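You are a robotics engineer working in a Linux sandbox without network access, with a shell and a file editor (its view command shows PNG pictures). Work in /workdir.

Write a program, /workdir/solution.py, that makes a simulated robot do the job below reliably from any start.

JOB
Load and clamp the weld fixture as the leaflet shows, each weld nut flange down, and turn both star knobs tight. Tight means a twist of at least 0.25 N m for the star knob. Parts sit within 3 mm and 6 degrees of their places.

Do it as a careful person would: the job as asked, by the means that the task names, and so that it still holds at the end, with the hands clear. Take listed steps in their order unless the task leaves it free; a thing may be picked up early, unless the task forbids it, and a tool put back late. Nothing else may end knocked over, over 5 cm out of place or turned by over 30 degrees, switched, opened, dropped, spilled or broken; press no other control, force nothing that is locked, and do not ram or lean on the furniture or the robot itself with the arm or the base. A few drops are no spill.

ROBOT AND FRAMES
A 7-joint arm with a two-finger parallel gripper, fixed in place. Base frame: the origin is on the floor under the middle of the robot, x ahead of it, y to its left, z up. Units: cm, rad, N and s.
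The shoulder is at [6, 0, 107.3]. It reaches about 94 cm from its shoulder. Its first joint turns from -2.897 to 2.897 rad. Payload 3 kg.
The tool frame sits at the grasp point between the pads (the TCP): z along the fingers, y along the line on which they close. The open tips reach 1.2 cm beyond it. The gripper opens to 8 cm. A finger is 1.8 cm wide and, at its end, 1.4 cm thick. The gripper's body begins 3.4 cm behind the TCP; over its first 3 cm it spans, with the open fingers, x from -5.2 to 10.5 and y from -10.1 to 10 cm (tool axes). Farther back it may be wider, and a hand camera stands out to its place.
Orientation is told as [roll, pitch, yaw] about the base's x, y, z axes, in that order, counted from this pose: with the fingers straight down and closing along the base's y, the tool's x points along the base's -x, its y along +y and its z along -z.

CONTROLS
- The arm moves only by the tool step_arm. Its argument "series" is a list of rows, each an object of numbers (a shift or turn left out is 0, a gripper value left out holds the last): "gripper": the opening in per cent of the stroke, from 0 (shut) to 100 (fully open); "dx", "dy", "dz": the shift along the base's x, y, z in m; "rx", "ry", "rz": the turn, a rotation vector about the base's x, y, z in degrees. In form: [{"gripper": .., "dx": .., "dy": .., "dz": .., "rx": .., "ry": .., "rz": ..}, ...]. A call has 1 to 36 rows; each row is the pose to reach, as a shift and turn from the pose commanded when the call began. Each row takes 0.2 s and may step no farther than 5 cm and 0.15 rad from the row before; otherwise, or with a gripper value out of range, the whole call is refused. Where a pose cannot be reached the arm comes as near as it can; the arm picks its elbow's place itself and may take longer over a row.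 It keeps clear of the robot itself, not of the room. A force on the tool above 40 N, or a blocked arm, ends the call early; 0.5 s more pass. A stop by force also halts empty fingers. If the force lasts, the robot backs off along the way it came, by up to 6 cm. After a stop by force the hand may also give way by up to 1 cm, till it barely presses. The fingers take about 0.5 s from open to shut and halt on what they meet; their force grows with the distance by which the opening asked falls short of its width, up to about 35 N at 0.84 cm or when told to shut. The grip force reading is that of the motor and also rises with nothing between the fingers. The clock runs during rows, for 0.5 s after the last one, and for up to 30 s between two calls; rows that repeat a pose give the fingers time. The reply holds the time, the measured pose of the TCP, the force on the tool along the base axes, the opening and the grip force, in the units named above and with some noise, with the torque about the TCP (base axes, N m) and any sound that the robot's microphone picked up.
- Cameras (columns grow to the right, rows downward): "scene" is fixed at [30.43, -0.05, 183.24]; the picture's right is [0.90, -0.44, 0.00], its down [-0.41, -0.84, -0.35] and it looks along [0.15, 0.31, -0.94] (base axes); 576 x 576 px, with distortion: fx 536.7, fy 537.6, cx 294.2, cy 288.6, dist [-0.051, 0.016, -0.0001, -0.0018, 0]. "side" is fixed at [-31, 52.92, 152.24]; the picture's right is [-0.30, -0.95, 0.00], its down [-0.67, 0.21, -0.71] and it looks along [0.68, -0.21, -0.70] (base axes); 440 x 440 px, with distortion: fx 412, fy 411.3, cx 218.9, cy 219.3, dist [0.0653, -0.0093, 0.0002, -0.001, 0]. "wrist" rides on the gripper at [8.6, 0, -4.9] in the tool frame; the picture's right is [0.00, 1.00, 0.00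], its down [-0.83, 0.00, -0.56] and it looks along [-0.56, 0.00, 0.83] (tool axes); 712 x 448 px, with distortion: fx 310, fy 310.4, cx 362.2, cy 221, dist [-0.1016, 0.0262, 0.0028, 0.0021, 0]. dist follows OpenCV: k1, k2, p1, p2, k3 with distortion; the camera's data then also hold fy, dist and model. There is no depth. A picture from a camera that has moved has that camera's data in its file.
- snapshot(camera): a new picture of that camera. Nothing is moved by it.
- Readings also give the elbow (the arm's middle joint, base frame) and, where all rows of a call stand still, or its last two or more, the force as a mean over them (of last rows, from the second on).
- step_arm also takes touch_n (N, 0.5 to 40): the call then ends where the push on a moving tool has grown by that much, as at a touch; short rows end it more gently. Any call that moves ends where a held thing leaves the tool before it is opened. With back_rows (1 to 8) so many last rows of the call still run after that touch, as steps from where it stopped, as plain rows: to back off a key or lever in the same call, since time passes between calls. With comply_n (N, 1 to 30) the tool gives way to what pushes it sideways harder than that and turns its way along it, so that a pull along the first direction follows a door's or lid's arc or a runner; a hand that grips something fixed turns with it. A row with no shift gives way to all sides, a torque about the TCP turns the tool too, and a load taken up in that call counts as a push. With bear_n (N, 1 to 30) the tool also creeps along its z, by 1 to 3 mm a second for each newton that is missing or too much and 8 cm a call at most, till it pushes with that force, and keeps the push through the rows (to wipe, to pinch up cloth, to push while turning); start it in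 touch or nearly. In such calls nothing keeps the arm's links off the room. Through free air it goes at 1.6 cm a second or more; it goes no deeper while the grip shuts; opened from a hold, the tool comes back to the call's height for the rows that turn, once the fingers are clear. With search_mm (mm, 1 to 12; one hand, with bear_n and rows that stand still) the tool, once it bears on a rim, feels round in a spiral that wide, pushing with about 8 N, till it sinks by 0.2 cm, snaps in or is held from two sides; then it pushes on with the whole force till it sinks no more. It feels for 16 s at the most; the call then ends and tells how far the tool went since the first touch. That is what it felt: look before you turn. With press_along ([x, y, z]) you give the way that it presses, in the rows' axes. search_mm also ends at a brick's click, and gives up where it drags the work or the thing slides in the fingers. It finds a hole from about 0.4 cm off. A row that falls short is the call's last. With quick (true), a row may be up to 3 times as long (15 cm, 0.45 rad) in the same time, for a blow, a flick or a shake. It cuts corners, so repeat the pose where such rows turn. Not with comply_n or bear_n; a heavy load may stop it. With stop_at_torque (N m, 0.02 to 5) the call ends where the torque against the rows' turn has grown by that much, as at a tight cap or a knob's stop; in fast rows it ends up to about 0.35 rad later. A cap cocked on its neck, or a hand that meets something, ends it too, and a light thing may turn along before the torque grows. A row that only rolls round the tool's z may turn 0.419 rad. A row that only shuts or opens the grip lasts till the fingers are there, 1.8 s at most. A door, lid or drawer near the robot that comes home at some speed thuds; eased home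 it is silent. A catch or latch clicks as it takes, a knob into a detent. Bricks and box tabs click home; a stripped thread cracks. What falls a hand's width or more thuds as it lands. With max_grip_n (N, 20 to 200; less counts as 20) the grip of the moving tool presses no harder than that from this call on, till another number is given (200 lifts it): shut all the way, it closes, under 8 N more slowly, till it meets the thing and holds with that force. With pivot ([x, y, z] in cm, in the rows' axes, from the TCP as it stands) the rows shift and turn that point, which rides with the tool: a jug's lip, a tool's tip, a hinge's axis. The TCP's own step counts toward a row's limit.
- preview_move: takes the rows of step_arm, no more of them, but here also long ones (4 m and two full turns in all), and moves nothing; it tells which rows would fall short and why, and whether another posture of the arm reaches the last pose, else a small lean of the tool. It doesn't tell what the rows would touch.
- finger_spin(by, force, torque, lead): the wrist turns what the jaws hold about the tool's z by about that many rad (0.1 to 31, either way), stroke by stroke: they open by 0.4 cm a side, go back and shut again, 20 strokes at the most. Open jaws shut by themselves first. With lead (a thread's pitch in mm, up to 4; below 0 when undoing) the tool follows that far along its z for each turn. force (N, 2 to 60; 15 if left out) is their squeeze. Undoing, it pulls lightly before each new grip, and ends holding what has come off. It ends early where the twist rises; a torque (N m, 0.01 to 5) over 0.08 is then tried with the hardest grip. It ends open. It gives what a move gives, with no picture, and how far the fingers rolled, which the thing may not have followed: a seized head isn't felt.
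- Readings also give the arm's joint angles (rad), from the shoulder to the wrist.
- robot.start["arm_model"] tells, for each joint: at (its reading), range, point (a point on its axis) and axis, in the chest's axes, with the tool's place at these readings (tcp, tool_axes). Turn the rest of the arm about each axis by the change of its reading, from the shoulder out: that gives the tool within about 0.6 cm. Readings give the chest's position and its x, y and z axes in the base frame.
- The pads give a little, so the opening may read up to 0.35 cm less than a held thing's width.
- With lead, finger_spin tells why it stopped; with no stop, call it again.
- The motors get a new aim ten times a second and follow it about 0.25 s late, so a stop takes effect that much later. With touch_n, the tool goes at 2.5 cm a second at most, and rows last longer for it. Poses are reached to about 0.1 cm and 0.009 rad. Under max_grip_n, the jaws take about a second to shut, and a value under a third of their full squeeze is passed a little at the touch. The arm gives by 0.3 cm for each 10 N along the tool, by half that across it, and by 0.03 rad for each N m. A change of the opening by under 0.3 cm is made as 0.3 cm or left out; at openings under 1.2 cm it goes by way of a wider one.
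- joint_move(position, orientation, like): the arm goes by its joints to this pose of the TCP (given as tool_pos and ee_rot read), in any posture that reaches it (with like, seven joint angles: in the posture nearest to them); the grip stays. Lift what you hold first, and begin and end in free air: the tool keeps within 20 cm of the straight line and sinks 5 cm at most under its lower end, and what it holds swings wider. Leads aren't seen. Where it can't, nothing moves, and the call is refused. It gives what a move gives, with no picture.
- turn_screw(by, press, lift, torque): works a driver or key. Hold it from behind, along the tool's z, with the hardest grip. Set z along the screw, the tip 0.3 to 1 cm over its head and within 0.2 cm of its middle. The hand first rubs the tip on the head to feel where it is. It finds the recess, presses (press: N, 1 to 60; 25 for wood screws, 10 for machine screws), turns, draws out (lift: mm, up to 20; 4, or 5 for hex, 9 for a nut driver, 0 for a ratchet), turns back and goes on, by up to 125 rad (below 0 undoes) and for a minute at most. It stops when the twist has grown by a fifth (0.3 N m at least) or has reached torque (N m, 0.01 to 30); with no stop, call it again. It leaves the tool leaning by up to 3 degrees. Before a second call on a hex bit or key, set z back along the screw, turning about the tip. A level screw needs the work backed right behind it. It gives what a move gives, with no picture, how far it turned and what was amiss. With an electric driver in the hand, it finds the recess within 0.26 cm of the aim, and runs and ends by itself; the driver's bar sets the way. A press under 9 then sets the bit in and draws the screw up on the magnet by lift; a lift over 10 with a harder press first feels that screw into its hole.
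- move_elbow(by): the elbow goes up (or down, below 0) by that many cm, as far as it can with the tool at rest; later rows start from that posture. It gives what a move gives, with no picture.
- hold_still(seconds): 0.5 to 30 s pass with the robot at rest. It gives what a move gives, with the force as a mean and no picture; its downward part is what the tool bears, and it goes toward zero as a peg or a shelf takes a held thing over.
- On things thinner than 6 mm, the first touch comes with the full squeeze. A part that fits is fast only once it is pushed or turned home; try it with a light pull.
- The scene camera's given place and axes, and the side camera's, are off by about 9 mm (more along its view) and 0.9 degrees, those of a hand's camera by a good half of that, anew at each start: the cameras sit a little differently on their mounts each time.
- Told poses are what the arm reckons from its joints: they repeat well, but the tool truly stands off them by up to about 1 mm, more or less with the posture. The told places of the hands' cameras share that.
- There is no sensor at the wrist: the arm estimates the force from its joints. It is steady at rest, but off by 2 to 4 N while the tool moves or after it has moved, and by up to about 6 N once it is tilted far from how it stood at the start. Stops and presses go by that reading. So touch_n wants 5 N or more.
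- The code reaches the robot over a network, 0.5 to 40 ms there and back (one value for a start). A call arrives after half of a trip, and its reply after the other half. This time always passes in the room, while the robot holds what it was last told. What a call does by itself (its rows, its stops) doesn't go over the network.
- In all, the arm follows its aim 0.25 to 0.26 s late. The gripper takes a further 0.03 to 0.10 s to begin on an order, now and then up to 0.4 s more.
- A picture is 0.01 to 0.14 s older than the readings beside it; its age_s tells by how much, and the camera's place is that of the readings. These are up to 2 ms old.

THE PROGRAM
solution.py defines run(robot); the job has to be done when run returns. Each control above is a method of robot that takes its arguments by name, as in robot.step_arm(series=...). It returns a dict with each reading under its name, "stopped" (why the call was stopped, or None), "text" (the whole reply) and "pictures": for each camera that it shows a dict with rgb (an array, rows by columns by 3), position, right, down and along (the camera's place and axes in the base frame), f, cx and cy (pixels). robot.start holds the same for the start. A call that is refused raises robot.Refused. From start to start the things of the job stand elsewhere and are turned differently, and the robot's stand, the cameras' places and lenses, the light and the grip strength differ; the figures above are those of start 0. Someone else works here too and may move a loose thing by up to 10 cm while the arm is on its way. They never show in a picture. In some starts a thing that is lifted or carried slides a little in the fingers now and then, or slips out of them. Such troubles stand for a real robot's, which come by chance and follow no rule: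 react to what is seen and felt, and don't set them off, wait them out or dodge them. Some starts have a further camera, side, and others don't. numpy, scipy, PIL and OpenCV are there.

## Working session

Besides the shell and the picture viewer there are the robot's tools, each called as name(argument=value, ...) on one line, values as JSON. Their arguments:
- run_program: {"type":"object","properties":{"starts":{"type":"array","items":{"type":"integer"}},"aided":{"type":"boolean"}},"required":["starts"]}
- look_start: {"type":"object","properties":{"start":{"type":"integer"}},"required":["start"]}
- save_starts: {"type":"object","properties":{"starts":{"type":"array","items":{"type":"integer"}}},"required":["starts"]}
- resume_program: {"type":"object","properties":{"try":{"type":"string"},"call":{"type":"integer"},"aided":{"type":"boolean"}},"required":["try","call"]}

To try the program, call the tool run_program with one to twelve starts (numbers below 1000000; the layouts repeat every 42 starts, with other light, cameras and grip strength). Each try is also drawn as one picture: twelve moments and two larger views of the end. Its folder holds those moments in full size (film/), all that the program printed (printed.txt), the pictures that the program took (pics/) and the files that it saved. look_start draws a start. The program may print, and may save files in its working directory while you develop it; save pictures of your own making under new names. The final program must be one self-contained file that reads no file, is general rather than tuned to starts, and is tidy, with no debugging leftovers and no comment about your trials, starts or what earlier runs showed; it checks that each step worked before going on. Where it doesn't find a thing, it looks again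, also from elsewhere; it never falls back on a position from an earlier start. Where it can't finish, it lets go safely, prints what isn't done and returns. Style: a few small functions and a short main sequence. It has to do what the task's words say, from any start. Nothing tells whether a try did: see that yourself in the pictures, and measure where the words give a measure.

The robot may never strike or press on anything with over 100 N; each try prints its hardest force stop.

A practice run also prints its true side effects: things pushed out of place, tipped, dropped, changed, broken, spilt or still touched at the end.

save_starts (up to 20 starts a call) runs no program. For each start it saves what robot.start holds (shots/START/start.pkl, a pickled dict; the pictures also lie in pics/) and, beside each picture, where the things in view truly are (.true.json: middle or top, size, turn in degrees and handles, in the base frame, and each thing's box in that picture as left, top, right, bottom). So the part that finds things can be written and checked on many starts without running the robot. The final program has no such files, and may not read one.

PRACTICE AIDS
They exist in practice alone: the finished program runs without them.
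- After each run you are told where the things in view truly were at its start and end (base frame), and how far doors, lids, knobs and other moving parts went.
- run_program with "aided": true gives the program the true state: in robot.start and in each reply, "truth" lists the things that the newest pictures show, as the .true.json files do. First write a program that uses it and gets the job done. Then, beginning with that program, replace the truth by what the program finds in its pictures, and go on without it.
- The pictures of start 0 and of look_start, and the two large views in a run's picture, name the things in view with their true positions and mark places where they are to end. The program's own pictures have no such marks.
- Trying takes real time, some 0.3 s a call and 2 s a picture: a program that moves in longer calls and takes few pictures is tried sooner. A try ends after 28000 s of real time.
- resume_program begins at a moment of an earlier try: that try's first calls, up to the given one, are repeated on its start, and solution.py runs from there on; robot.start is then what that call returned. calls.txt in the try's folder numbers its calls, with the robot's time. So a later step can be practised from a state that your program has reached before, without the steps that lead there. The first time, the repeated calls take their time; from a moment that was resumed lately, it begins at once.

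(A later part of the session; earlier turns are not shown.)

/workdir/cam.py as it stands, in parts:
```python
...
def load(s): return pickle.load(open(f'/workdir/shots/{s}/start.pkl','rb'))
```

View /workdir/v/l1.png

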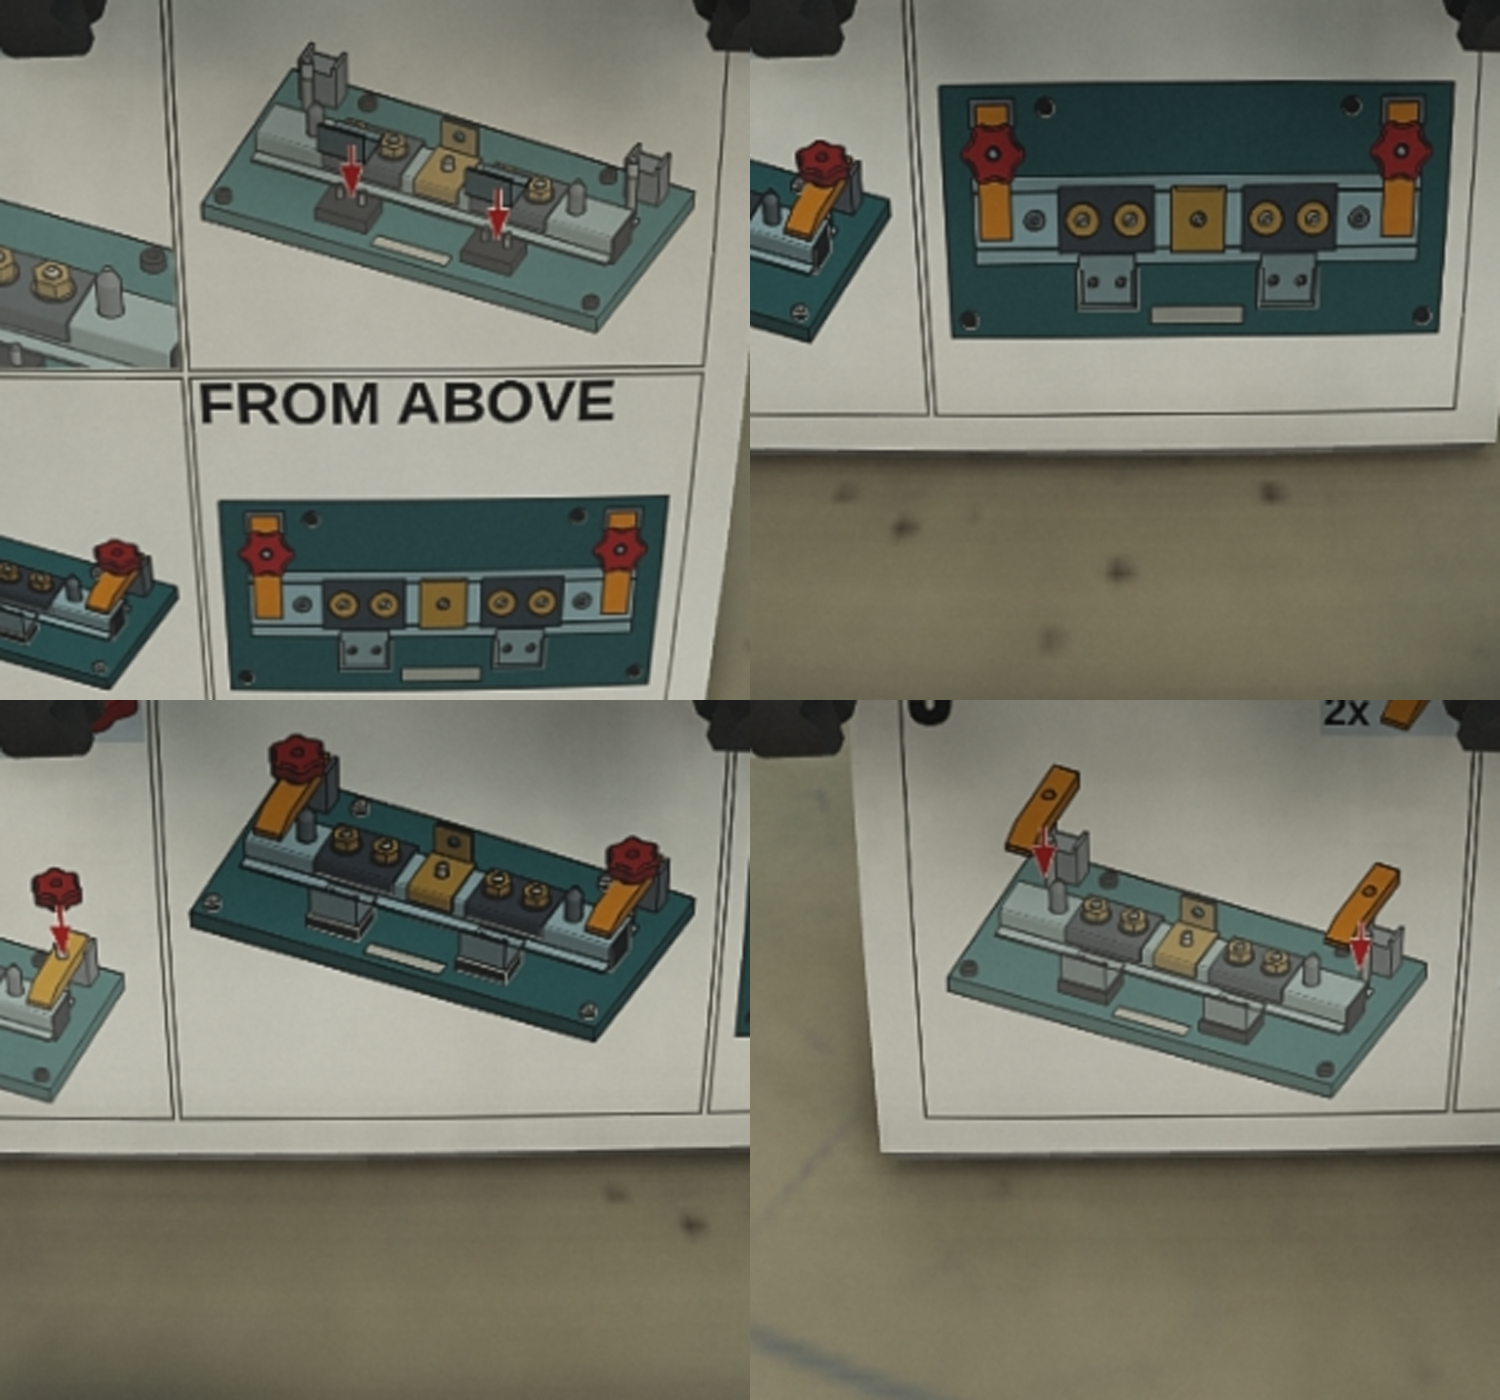

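View /workdir/v/p1.png

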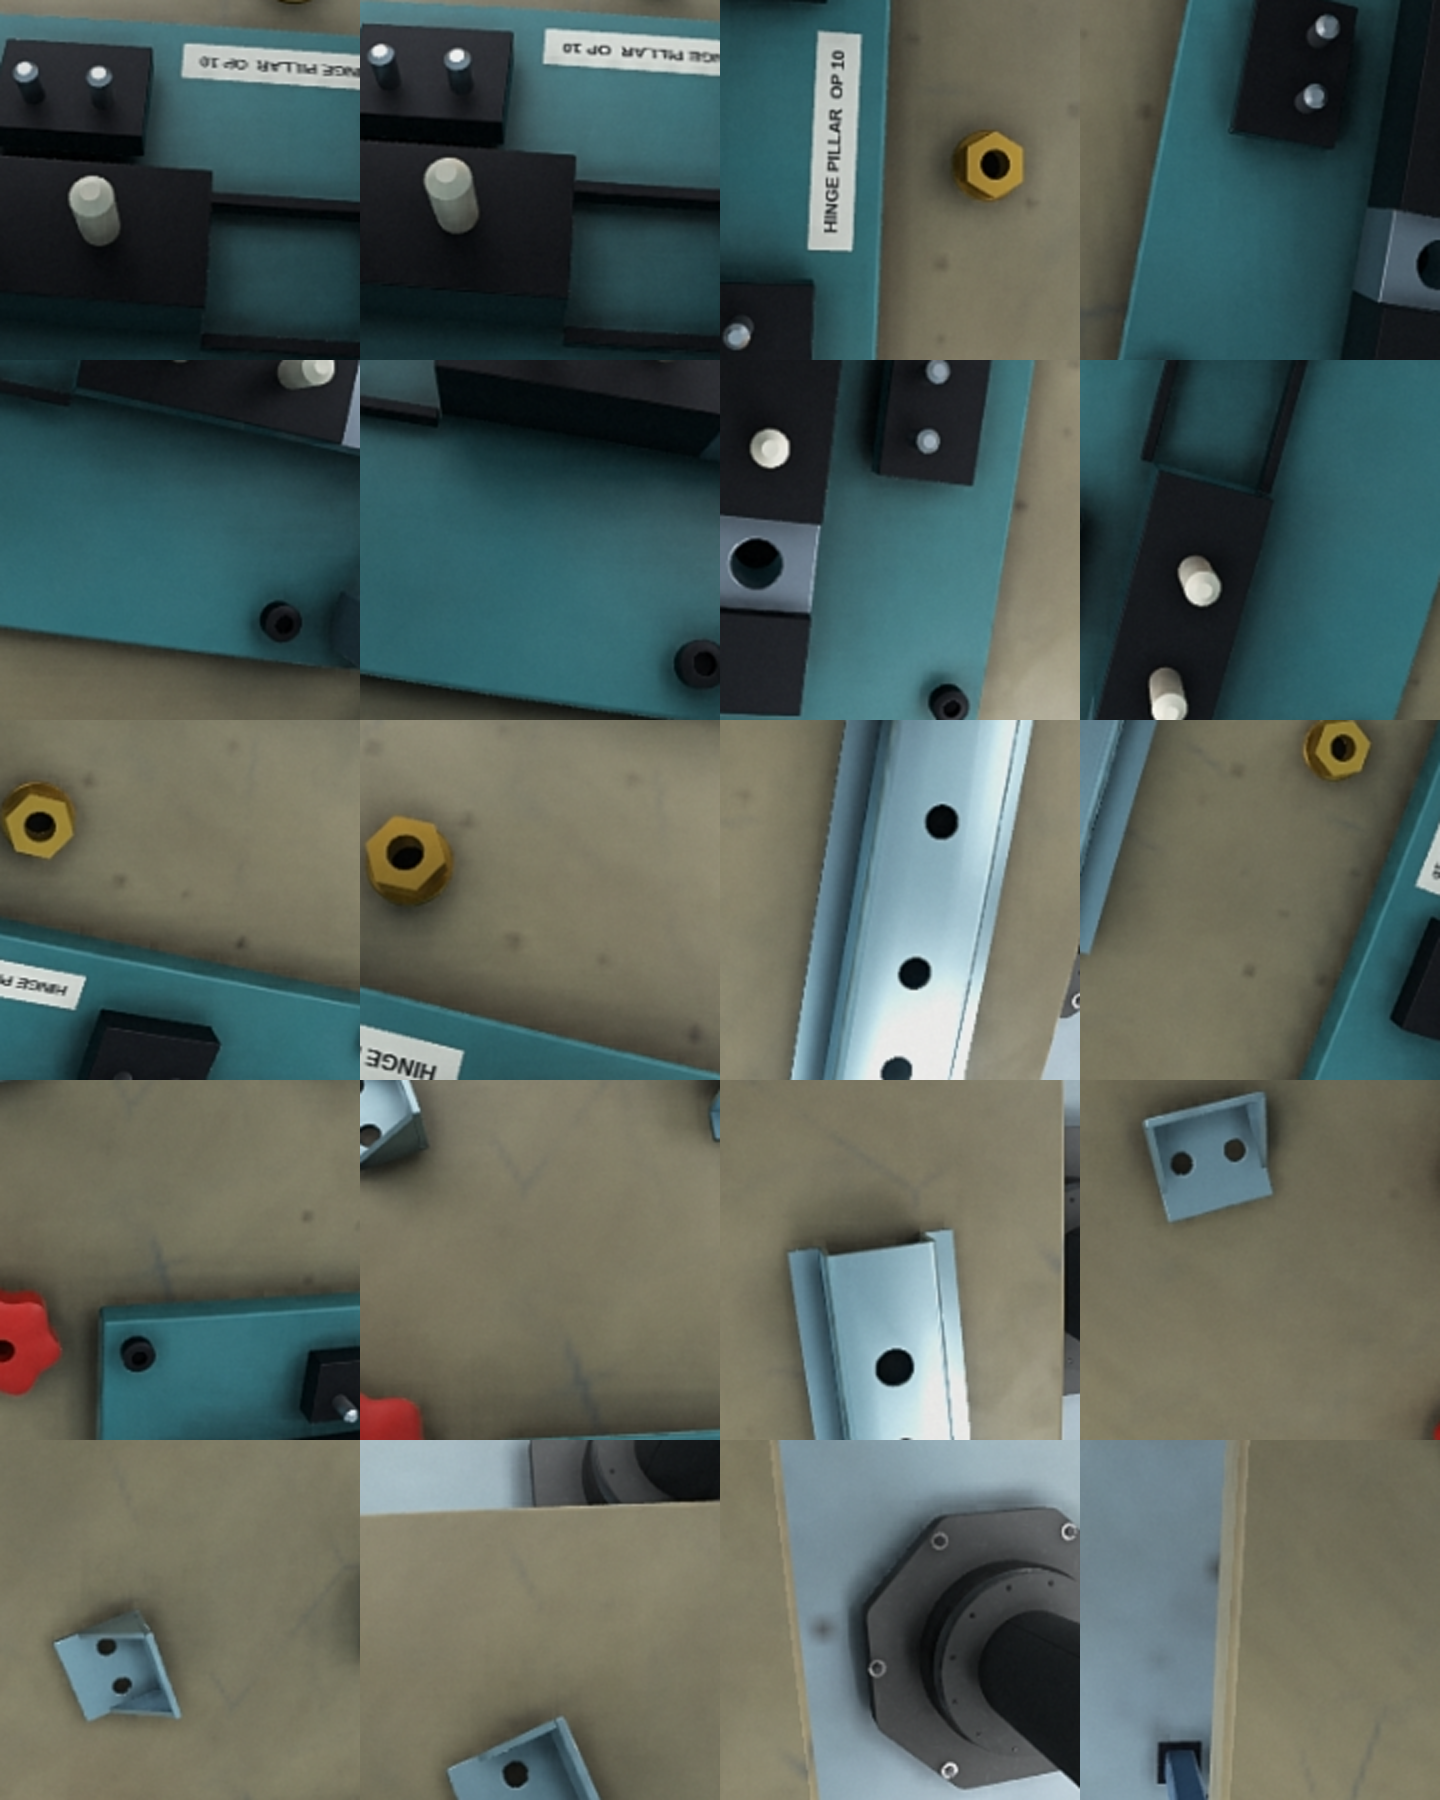

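View /workdir/v/p2.png

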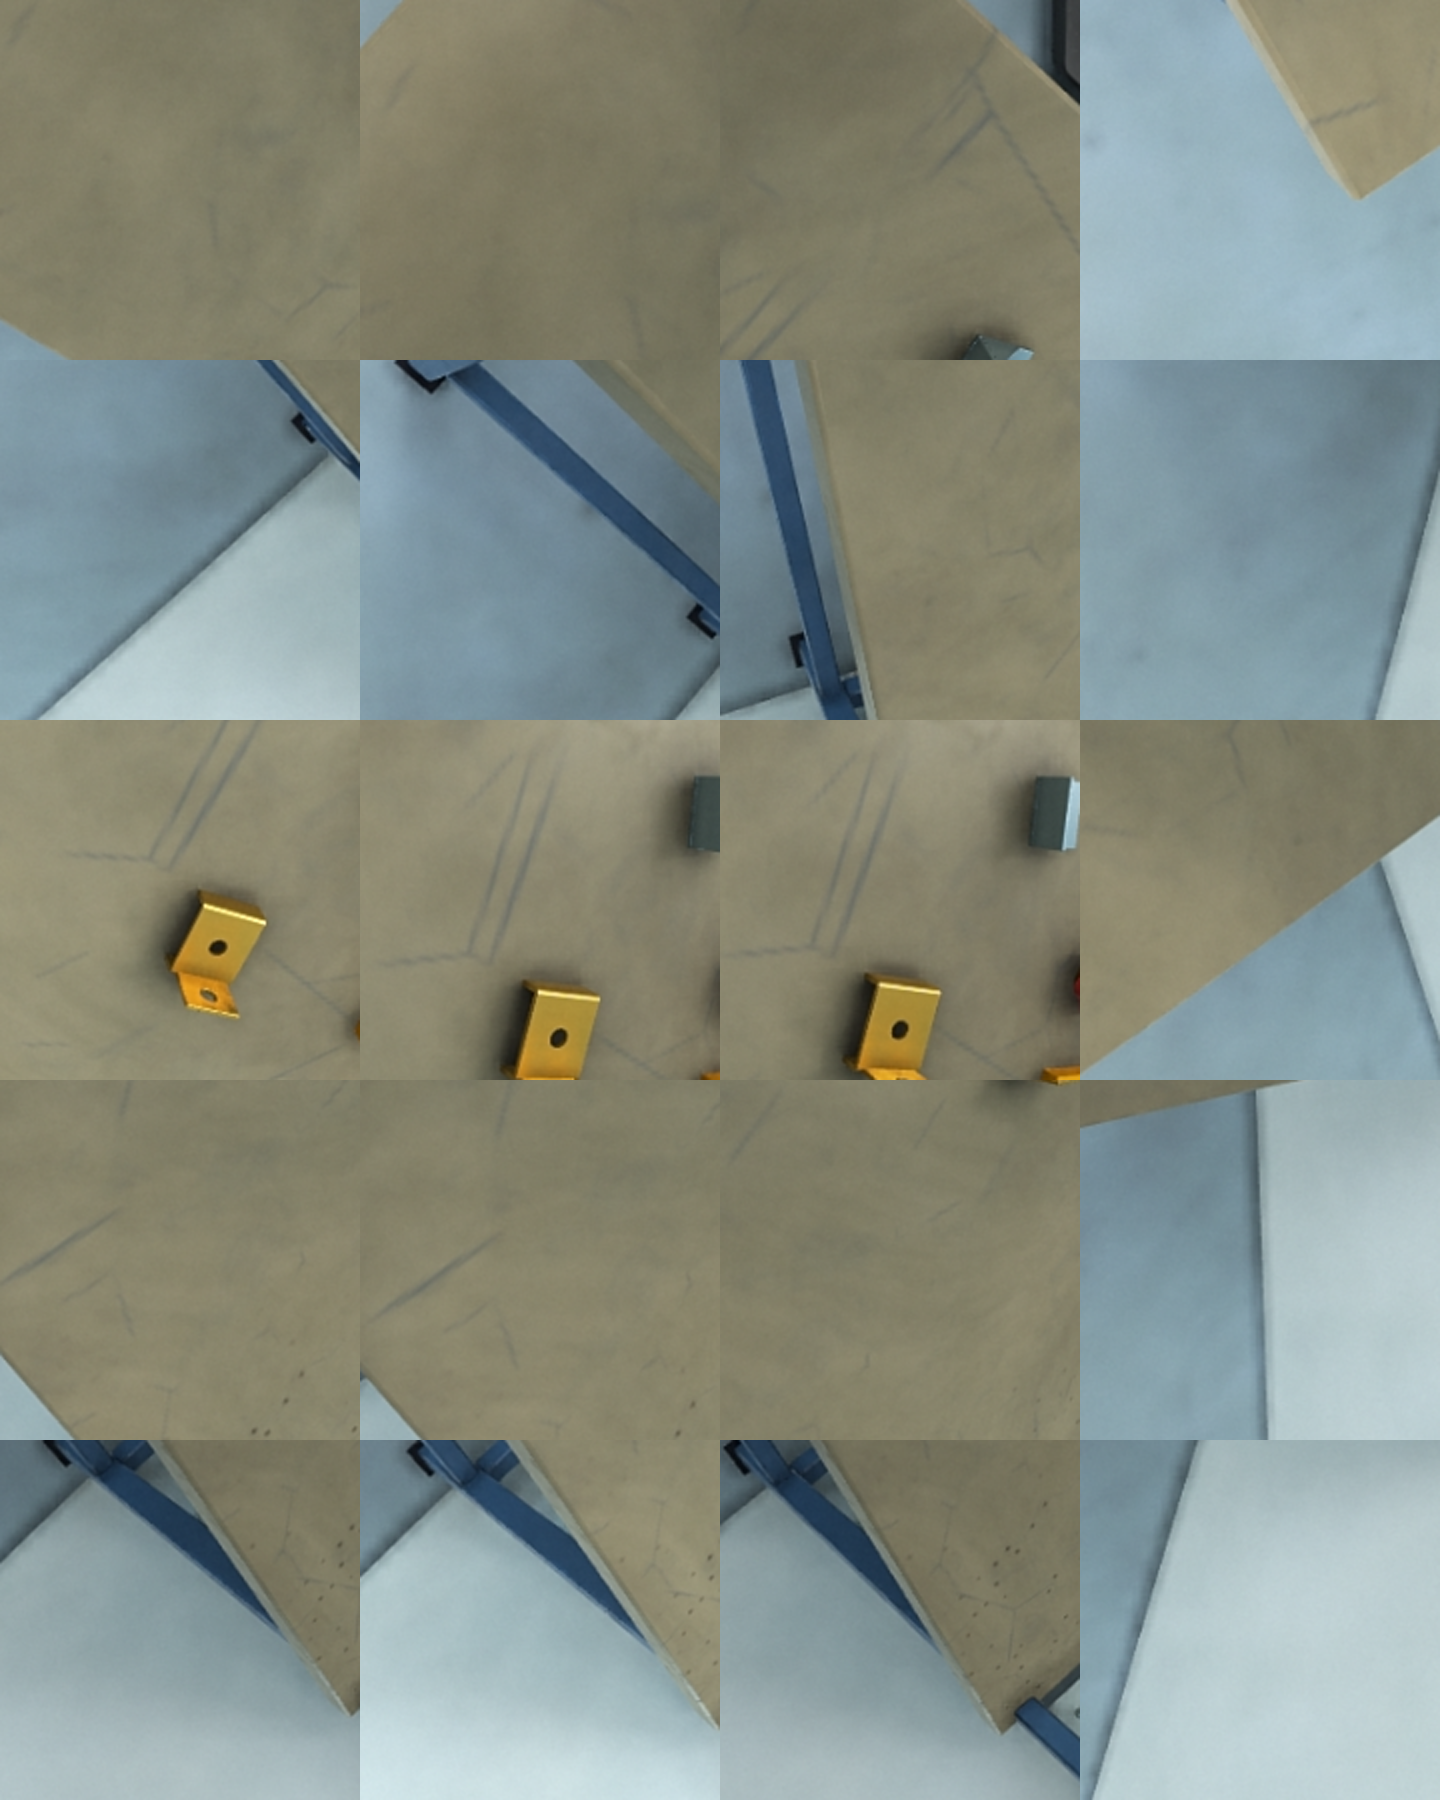

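```bash
cd /workdir; python3 -c "
import pickle,cv2,numpy as np
L=pickle.load(open('runs/006_start0/log.pkl','rb'))
for t,o in L[4:30]: print(t,o.get('state'))
"; sed -n 50,80p runs/006_start0/calls.txt | cut -c1-200; cat runs/006_start0/printed.txt | tail -5
```

```text
fix_-10_0_0 {'tool_pos': [40.62, 41.86, 87.18], 'ee_rot': [-0.001, 0.0, 0.793], 'joint angles': [0.642, 0.307, 0.234, 2.246, -0.127, 0.6, 0.176]}
fix_-10_0_-0.55 {'tool_pos': [44.09, 45.43, 86.99], 'ee_rot': [-0.005, 0.55, 0.785], 'joint angles': [0.684, 0.73, 0.225, 1.501, -0.096, 1.478, 0.147]}
fix_-10_1.3_-0.2 {'tool_pos': [40.86, 43.35, 87.17], 'ee_rot': [0.002, 0.201, 2.089], 'joint angles': [0.548, 0.389, 0.391, 2.117, -0.466, 0.803, -0.82]}
fix_-10_-1.3_-0.2 {'tool_pos': [42.1, 42.11, 87.15], 'ee_rot': [0.0, 0.197, -0.511], 'joint angles': [0.646, 0.349, 0.182, 2.168, 0.206, 0.688, 1.166]}
fix_0_0_0 {'tool_pos': [47.76, 34.83, 87.21], 'ee_rot': [0.002, -0.002, 0.791], 'joint angles': [0.463, 0.307, 0.227, 2.246, -0.117, 0.597, -0.014]}
fix_0_0_-0.55 {'tool_pos': [51.21, 38.34, 87.0], 'ee_rot': [0.002, 0.551, 0.789], 'joint angles': [0.555, 0.728, 0.204, 1.497, -0.155, 1.487, 0.017]}
fix_0_1.3_-0.2 {'tool_pos': [47.91, 36.29, 87.18], 'ee_rot': [-0.002, 0.199, 2.093], 'joint angles': [0.386, 0.368, 0.368, 2.154, -0.49, 0.747, -0.979]}
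fix_0_-1.3_-0.2 {'tool_pos': [49.18, 35.09, 87.17], 'ee_rot': [-0.004, 0.202, -0.511], 'joint angles': [0.49, 0.363, 0.157, 2.131, 0.188, 0.747, 1.005]}
fix_10_0_0 {'tool_pos': [54.79, 27.78, 87.17], 'ee_rot': [0.004, -0.002, 0.787], 'joint angles': [0.304, 0.347, 0.211, 2.18, -0.117, 0.623, -0.19]}
fix_10_0_-0.55 {'tool_pos': [58.27, 31.24, 86.98], 'ee_rot': [-0.003, 0.551, 0.786], 'joint angles': [0.471, 0.766, 0.138, 1.421, -0.197, 1.508, -0.12]}
fix_10_1.3_-0.2 {'tool_pos': [55.05, 29.24, 87.18], 'ee_rot': [0.003, 0.201, 2.091], 'joint angles': [0.269, 0.393, 0.307, 2.114, -0.489, 0.724, -1.154]}
fix_10_-1.3_-0.2 {'tool_pos': [56.32, 28.03, 87.13], 'ee_rot': [-0.005, 0.201, -0.51], 'joint angles': [0.393, 0.419, 0.084, 2.03, 0.178, 0.819, 0.85]}
fix_b {'tool_pos': [49.89, 32.17, 91.17], 'ee_rot': [-0.025, 0.119, -2.29], 'joint angles': [1.993, 1.349, -1.587, 2.201, 1.497, 1.415, 2.075]}
block_0_0.2 {'tool_pos': [49.86, 32.13, 83.9], 'ee_rot': [-0.025, 0.119, -2.29], 'joint angles': [1.965, 1.405, -1.438, 2.197, 1.63, 1.332, 2.049]}
block_0_-0.45 {'tool_pos': [49.89, 32.21, 83.24], 'ee_rot': [-0.022, 0.11, -2.29], 'joint angles': [1.958, 1.403, -1.422, 2.189, 1.628, 1.321, 2.051]}
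block_1.5_0 {'tool_pos': [47.99, 29.16, 83.91], 'ee_rot': [-0.195, 0.531, -0.843], 'joint angles': [1.609, 1.246, -1.375, 2.004, 1.424, 1.822, 0.459]}
block_-1.5_0 {'tool_pos': [49.35, 28.56, 83.9], 'ee_rot': [-0.199, 0.532, 2.44], 'joint angles': [1.337, 0.71, -0.553, 1.918, 2.7, -0.442, 1.967]}
pin_0_0.2 {'tool_pos': [47.68, 38.28, 83.81], 'ee_rot': [-0.298, 0.712, -2.348], 'joint angles': [1.412, 0.497, -0.675, 2.276, 2.1, 0.607, 1.183]}
pin_0_-0.45 {'tool_pos': [48.51, 40.86, 83.24], 'ee_rot': [-0.101, 0.32, -2.245], 'joint angles': [1.908, 1.026, -1.194, 2.131, 1.641, 0.922, 1.979]}
pin_1.5_0 {'tool_pos': [46.71, 37.72, 83.89], 'ee_rot': [-0.318, 0.73, -0.857], 'joint angles': [1.342, 0.944, -0.97, 1.766, 1.206, 1.716, 0.646]}
pin_-1.5_0 {'tool_pos': [48.13, 37.3, 83.82], 'ee_rot': [-0.318, 0.731, 2.428], 'joint angles': [1.665, 1.007, -0.801, 1.712, 2.876, -0.501, 2.016]}
doubler_0_0.2 {'tool_pos': [37.93, 24.85, 82.87], 'ee_rot': [-0.468, 0.908, -2.372], 'joint angles': [1.876, 0.672, -1.274, 2.815, 2.286, 1.37, 0.906]}
doubler_0_-0.45 {'tool_pos': [38.84, 28.95, 81.88], 'ee_rot': [-0.103, 0.322, -2.155], 'joint angles': [2.19, 0.927, -1.314, 2.588, 1.812, 0.941, 1.634]}
doubler_1.5_0 {'tool_pos': [37.41, 25.67, 82.84], 'ee_rot': [-0.314, 0.733, -0.761], 'joint angles': [1.504, 0.723, -1.056, 2.246, 1.028, 1.548, 0.372]}
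doubler_-1.5_0 {'tool_pos': [38.92, 25.36, 85.67], 'ee_rot': [-0.312, 0.73, 2.52], 'joint angles': [2.159, 0.852, -1.087, 2.374, 2.876, -0.188, 2.058]}
nut_0_0.2 {'tool_pos': [48.75, 11.63, 85.21], 'ee_rot': [-0.452, 0.904, -2.641], 'joint angles': [1.293, 0.442, -1.194, 2.676, 2.03, 1.178, 0.855]}
50 50.2 s snapshot
51 51.0 s step_arm
52 53.5 s step_arm
53 54.4 s step_arm
54 54.4 s snapshot
55 55.1 s step_arm
56 59.4 s step_arm
57 60.3 s step_arm
58 60.3 s snapshot
59 61.0 s step_arm
60 65.0 s step_arm
61 65.9 s step_arm
62 65.9 s snapshot
63 66.6 s step_arm
64 67.3 s step_arm
65 68.4 s step_arm
66 68.4 s snapshot
67 69.3 s step_arm
68 70.0 s step_arm
69 71.1 s step_arm
70 71.1 s snapshot
71 72.0 s step_arm
72 74.9 s step_arm
73 76.0 s step_arm
74 76.0 s snapshot
75 76.9 s step_arm
76 82.4 s step_arm
77 83.5 s step_arm
78 83.5 s snapshot
79 84.5 s step_arm
80 87.5 s step_arm
[66.7 46.6 90.8] [66.71, 46.6, 90.76] [-0.002, -0.244, 0.787]
[64.1 43.9 83.7] [64.09, 43.89, 83.83] [0.002, -0.252, 0.785]
[57.  50.9 83.7] [57.04, 50.96, 83.78] [0.0, -0.25, 0.784]
[42.8 65.  83.7] [42.83, 65.04, 83.72] [-0.002, -0.248, 0.784]
```

```bash
cd /workdir; cat > devlib.py <<'E'
import numpy as np, pickle, cv2
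from scipy.spatial.transform import Rotation as Rot
R0=np.diag([-1.,1,-1])
def rz(a): return Rot.from_euler('z',a).as_matrix()
def toolR(yaw,pitch=0): return rz(yaw)@Rot.from_euler('y',-pitch).as_matrix()@R0
def split(p,R):
    M=R@R0; yaw=np.arctan2(M[1,0]-M[0,1],M[0,0]+M[1,1]); az=np.arctan2(p[1],p[0]-6)
    yaw=az+(yaw-az+2.356)%(2*np.pi)-2.356
    return yaw,Rot.from_matrix(M@rz(-yaw)).as_rotvec()
class Arm:
    def __init__(s,robot):
        s.r=robot; s.take(robot.start); s.log=[]
    def take(s,o):
        s.last=o; s.p=np.array(o['tool_pos'],float); s.R=Rot.from_euler('xyz',o['ee_rot']).as_matrix()@R0; return o
    def path(s,poses,step=4.):
        out=[]; p0,Ra=s.p,s.R
        for p,R in poses:
            p=np.array(p,float); R=Ra if R is None else R
            (y0,t0),(y1,t1)=split(p0,Ra),split(p,R)
            n=max(1,int(np.ceil(max(np.linalg.norm(p-p0)/step,np.hypot(y1-y0,np.linalg.norm(t1-t0))/0.13))))
            out+=[(p0+(p-p0)*k,Rot.from_rotvec(t0+(t1-t0)*k).as_matrix()@rz(y0+(y1-y0)*k)@R0) for k in np.arange(1,n+1)/n]
            p0,Ra=p,R
        return out
    def rows(s,path,g=None):
        rows=[dict(zip(('dx','dy','dz','rx','ry','rz'),[*map(float,(p-s.p)/100),*map(float,Rot.from_matrix(R@s.R.T).as_rotvec(degrees=True))])) for p,R in path]
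        if g is not None:
            for r in rows: r['gripper']=float(g)
        return rows
    def via(s,poses,g=None,step=4.,hold=0,**kw):
        path=s.path(poses,step); path+=path[-1:]*hold
        while path:
            o=s.take(s.r.step_arm(series=s.rows(path[:22],g),**kw))
            if o['stopped'] or np.linalg.norm(s.p-path[:22][-1][0])>.5: print('STOP',o['stopped'],s.p,path[:22][-1][0]); break
            path=path[22:]
        return o
    def go(s,p,R=None,**kw): return s.via([(p,R)],**kw)
    def snap(s,tag,cam='wrist'):
        o=s.r.snapshot(camera=cam); o['state']={k:s.last[k] for k in ('tool_pos','ee_rot','joint angles','gripper_width')}; s.log.append((tag,o)); return o
    def save(s): pickle.dump(s.log,open('log.pkl','wb'))
CAM=np.array([8.6,0,-4.9]); ALONG=np.array([-.5614,0,.8275])
def lookpose(t,d,yaw,pitch):
    R=toolR(yaw,pitch); return np.array(t)-R@(CAM+d*ALONG),R
E
cat devlib.py > solution.py; cat >> solution.py <<'E'
def run(robot):
    a=Arm(robot)
    yaw=np.radians(45.2); u=np.array([np.sin(yaw),-np.cos(yaw),0]); v=np.array([np.cos(yaw),np.sin(yaw),0])
    F=np.array([48.4,35.5,75.])
    a.go([42,29,108],toolR(yaw))
    def view(tag,t,d,y,pit,zmin):
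        p,R=lookpose(t,d,y,pit); p[2]=max(p[2],zmin)
        a.via([([*a.p[:2],max(a.p[2],88)],None),([*p[:2],max(p[2],88)],R),(p,R)],hold=1); a.snap(tag)
    view('fix_b',F+[0,0,3]-v*4,22,yaw+2.6,-.1,90)
    view('fix_c',F+[0,0,3],22,yaw+3.14,-.3,90)
    for x in (-13,13):
        view('stud',F+[0,0,5]+u*x+v*4,13,yaw,.2,85)
        view('stud',F+[0,0,5]+u*x+v*4,13,yaw+np.sign(x)*1.4,.15,85)
    things=dict(block=(28.2,58.3,76),pin=(27.4,68.3,76),doubler=(18.1,56.3,75),nut=(28.9,43,74.5),pillarL=(25,32.8,75),pillarR=(40.5,18.8,75),cleat=(52.6,9.9,75),cleat2=(65.7,.8,75),knob=(59.3,17.6,75),strap=(69.6,17.3,75),bracket=(79.1,4.3,76))
    for n,t in things.items():
        az=np.arctan2(t[1],t[0]-6)
        for dy,pit in ((-1.5,0),(0,.2),(0,-.45 if np.hypot(t[1],t[0]-6)<65 else -.1),(1.5,0)):
            view(f'{n}_{dy}_{pit}',t,14,az+dy,pit,82 if n in('block','pin') else 80)
    a.go(a.p+[-20,0,15],toolR(0))
    P=a.p.copy()
    for k in range(4):
        o=a.go(P+[1,2,-3]); print(o['tool_pos'],P+[1,2,-3],o['ee_rot'])
    for g in (50,25,10,0):
        a.go(a.p,g=g); a.snap(f'grip{g}'); print(a.last['gripper_width'],a.last['gripper_force'])
    for th in (0,10,20,30,40):
        for r in np.arange(76,90,1.):
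            o=robot.preview_move(series=a.rows([(a.p,toolR(1.5)),(a.p,toolR(3.0)),(np.array([6+r,0,75.4]),toolR(3.14,-np.radians(th)))]))
            if r==76 and th==0: print(o)
            if 'short' in o['text']: print(th,r,o['text']); break
    a.save()
E
```

```text
(no output)
```

run_program(starts=[0])

```text
start 0: the program ran to its end; ended at 227 s after 180 calls; force stops 0; side effects: none; picture: runs/007_start0/film.png
truly, at the start (base frame, cm): backing block middle [28.2, 58.3, 76.0], turned -155.0 degrees; hinge pillar middle [32.8, 25.8, 74.9], turned 138.0 degrees; door stay bracket middle [79.1, 4.3, 75.9], turned -44.0 degrees; pilot pin middle [45.9, 54.5, 76.5], turned 100.0 degrees; hinge doubler middle [18.1, 56.3, 74.7], turned -23.0 degrees; angle cleat middle [52.6, 9.9, 75.2], turned -116.0 degrees; clamp strap middle [76.0, 26.6, 74.6], turned 25.0 degrees; pilot pin middle [27.4, 68.3, 76.5], turned -146.0 degrees; hinge doubler middle [13.0, 64.8, 74.7], turned -56.0 degrees; angle cleat middle [65.7, 0.8, 75.2], turned 57.0 degrees; clamp strap middle [69.6, 17.3, 74.6], turned -130.0 degrees; weld nut middle [25.0, 73.0, 74.5], turned 75.0 degrees; weld nut middle [42.5, 29.0, 74.5], turned 136.0 degrees; weld nut middle [30.6, 65.2, 74.5], turned -38.0 degrees; weld nut middle [28.9, 43.0, 74.5], turned -160.0 degrees; star knob middle [59.3, 17.6, 75.0], turned 64.0 degrees
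truly, at the end (base frame, cm): backing block middle [28.2, 58.3, 76.0], turned -155.0 degrees; hinge pillar middle [32.8, 25.8, 74.9], turned 138.0 degrees; door stay bracket middle [79.1, 4.3, 75.9], turned -44.0 degrees; pilot pin middle [45.9, 54.5, 76.5], turned 100.0 degrees; hinge doubler middle [18.1, 56.3, 74.7], turned -23.0 degrees; angle cleat middle [52.6, 9.9, 75.2], turned -116.0 degrees; clamp strap middle [76.0, 26.6, 74.6], turned 25.0 degrees; pilot pin middle [27.4, 68.3, 76.5], turned -146.0 degrees; hinge doubler middle [13.0, 64.8, 74.7], turned -56.0 degrees; angle cleat middle [65.7, 0.8, 75.2], turned 57.0 degrees; clamp strap middle [69.6, 17.3, 74.6], turned -130.0 degrees; weld nut middle [25.0, 73.0, 74.5], turned 75.0 degrees; weld nut middle [42.5, 29.0, 74.5], turned 136.0 degrees; weld nut middle [30.6, 65.2, 74.5], turned -38.0 degrees; weld nut middle [28.9, 43.0, 74.5], turned -160.0 degrees; star knob middle [59.3, 17.6, 75.0], turned 64.0 degrees
[60.12, 6.94, 94.7] [60.11  7.04 94.72] [0.001, 0.0, 0.002]
[60.09, 7.2, 94.67] [60.11  7.04 94.72] [0.001, 0.0, 0.002]
[60.15, 7.02, 94.78] [60.11  7.04 94.72] [0.001, -0.002, 0.002]
[60.14, 7.01, 94.67] [60.11  7.04 94.72] [0.001, 0.0, 0.002]
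4.01 0.1
1.99 0.0
0.79 0.1
0.0 26.7
{'stopped': None, 'text': 'every row is in reach', 'every row is in reach': '', 'pictures': {}}
0 81.0 would fall short: row 3 (row 3: the arm is stretched; short by 1.2 cm and 0.0 rad; no clear posture reaches the last pose from here; it does with the tool turned by [0.0, -0.524, 0.0] rad about the base axes)
10 84.0 would fall short: row 3 (row 3: the arm is stretched; short by 1.1 cm and 0.0 rad; no clear posture reaches the last pose from here)
20 86.0 would fall short: row 3 (row 3: the arm is stretched; short by 0.4 cm and 0.0 rad; no clear posture reaches the last pose from here)
30 88.0 would fall short: row 3 (row 3: the arm is stretched; short by 0.5 cm and 0.0 rad; no clear posture reaches the last pose from here)
40 89.0 would fall short: row 3 (row 3: the arm is stretched; short by 0.4 cm and 0.0 rad; no clear posture reaches the last pose from here)
```

```bash
cd /workdir; python3 -c "
import pickle,cv2,numpy as np
L=pickle.load(open('runs/007_start0/log.pkl','rb'))
print([(i,t) for i,(t,o) in enumerate(L)])
ims=[o['pictures']['wrist']['rgb'] for t,o in L]
c=lambda im: cv2.resize(im[130:310,272:452][::-1,::-1],None,fx=2,fy=2,interpolation=cv2.INTER_CUBIC)
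rows=[np.hstack([c(ims[i]) for i in range(k,k+4)]) for k in range(2,50,4)]
cv2.imwrite('v/p1.png',np.vstack(rows[:5])[...,::-1]);cv2.imwrite('v/p2.png',np.vstack([rows[5]]+rows[8:])[...,::-1])
"
```

```text
[(0, 'fix_b'), (1, 'fix_c'), (2, 'stud'), (3, 'stud'), (4, 'stud'), (5, 'stud'), (6, 'block_-1.5_0'), (7, 'block_0_0.2'), (8, 'block_0_-0.45'), (9, 'block_1.5_0'), (10, 'pin_-1.5_0'), (11, 'pin_0_0.2'), (12, 'pin_0_-0.1'), (13, 'pin_1.5_0'), (14, 'doubler_-1.5_0'), (15, 'doubler_0_0.2'), (16, 'doubler_0_-0.45'), (17, 'doubler_1.5_0'), (18, 'nut_-1.5_0'), (19, 'nut_0_0.2'), (20, 'nut_0_-0.45'), (21, 'nut_1.5_0'), (22, 'pillarL_-1.5_0'), (23, 'pillarL_0_0.2'), (24, 'pillarL_0_-0.45'), (25, 'pillarL_1.5_0'), (26, 'pillarR_-1.5_0'), (27, 'pillarR_0_0.2'), (28, 'pillarR_0_-0.45'), (29, 'pillarR_1.5_0'), (30, 'cleat_-1.5_0'), (31, 'cleat_0_0.2'), (32, 'cleat_0_-0.45'), (33, 'cleat_1.5_0'), (34, 'cleat2_-1.5_0'), (35, 'cleat2_0_0.2'), (36, 'cleat2_0_-0.45'), (37, 'cleat2_1.5_0'), (38, 'knob_-1.5_0'), (39, 'knob_0_0.2'), (40, 'knob_0_-0.45'), (41, 'knob_1.5_0'), (42, 'strap_-1.5_0'), (43, 'strap_0_0.2'), (44, 'strap_0_-0.1'), (45, 'strap_1.5_0'), (46, 'bracket_-1.5_0'), (47, 'bracket_0_0.2'), (48, 'bracket_0_-0.1'), (49, 'bracket_1.5_0'), (50, 'grip50'), (51, 'grip25'), (52, 'grip10'), (53, 'grip0')]
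```

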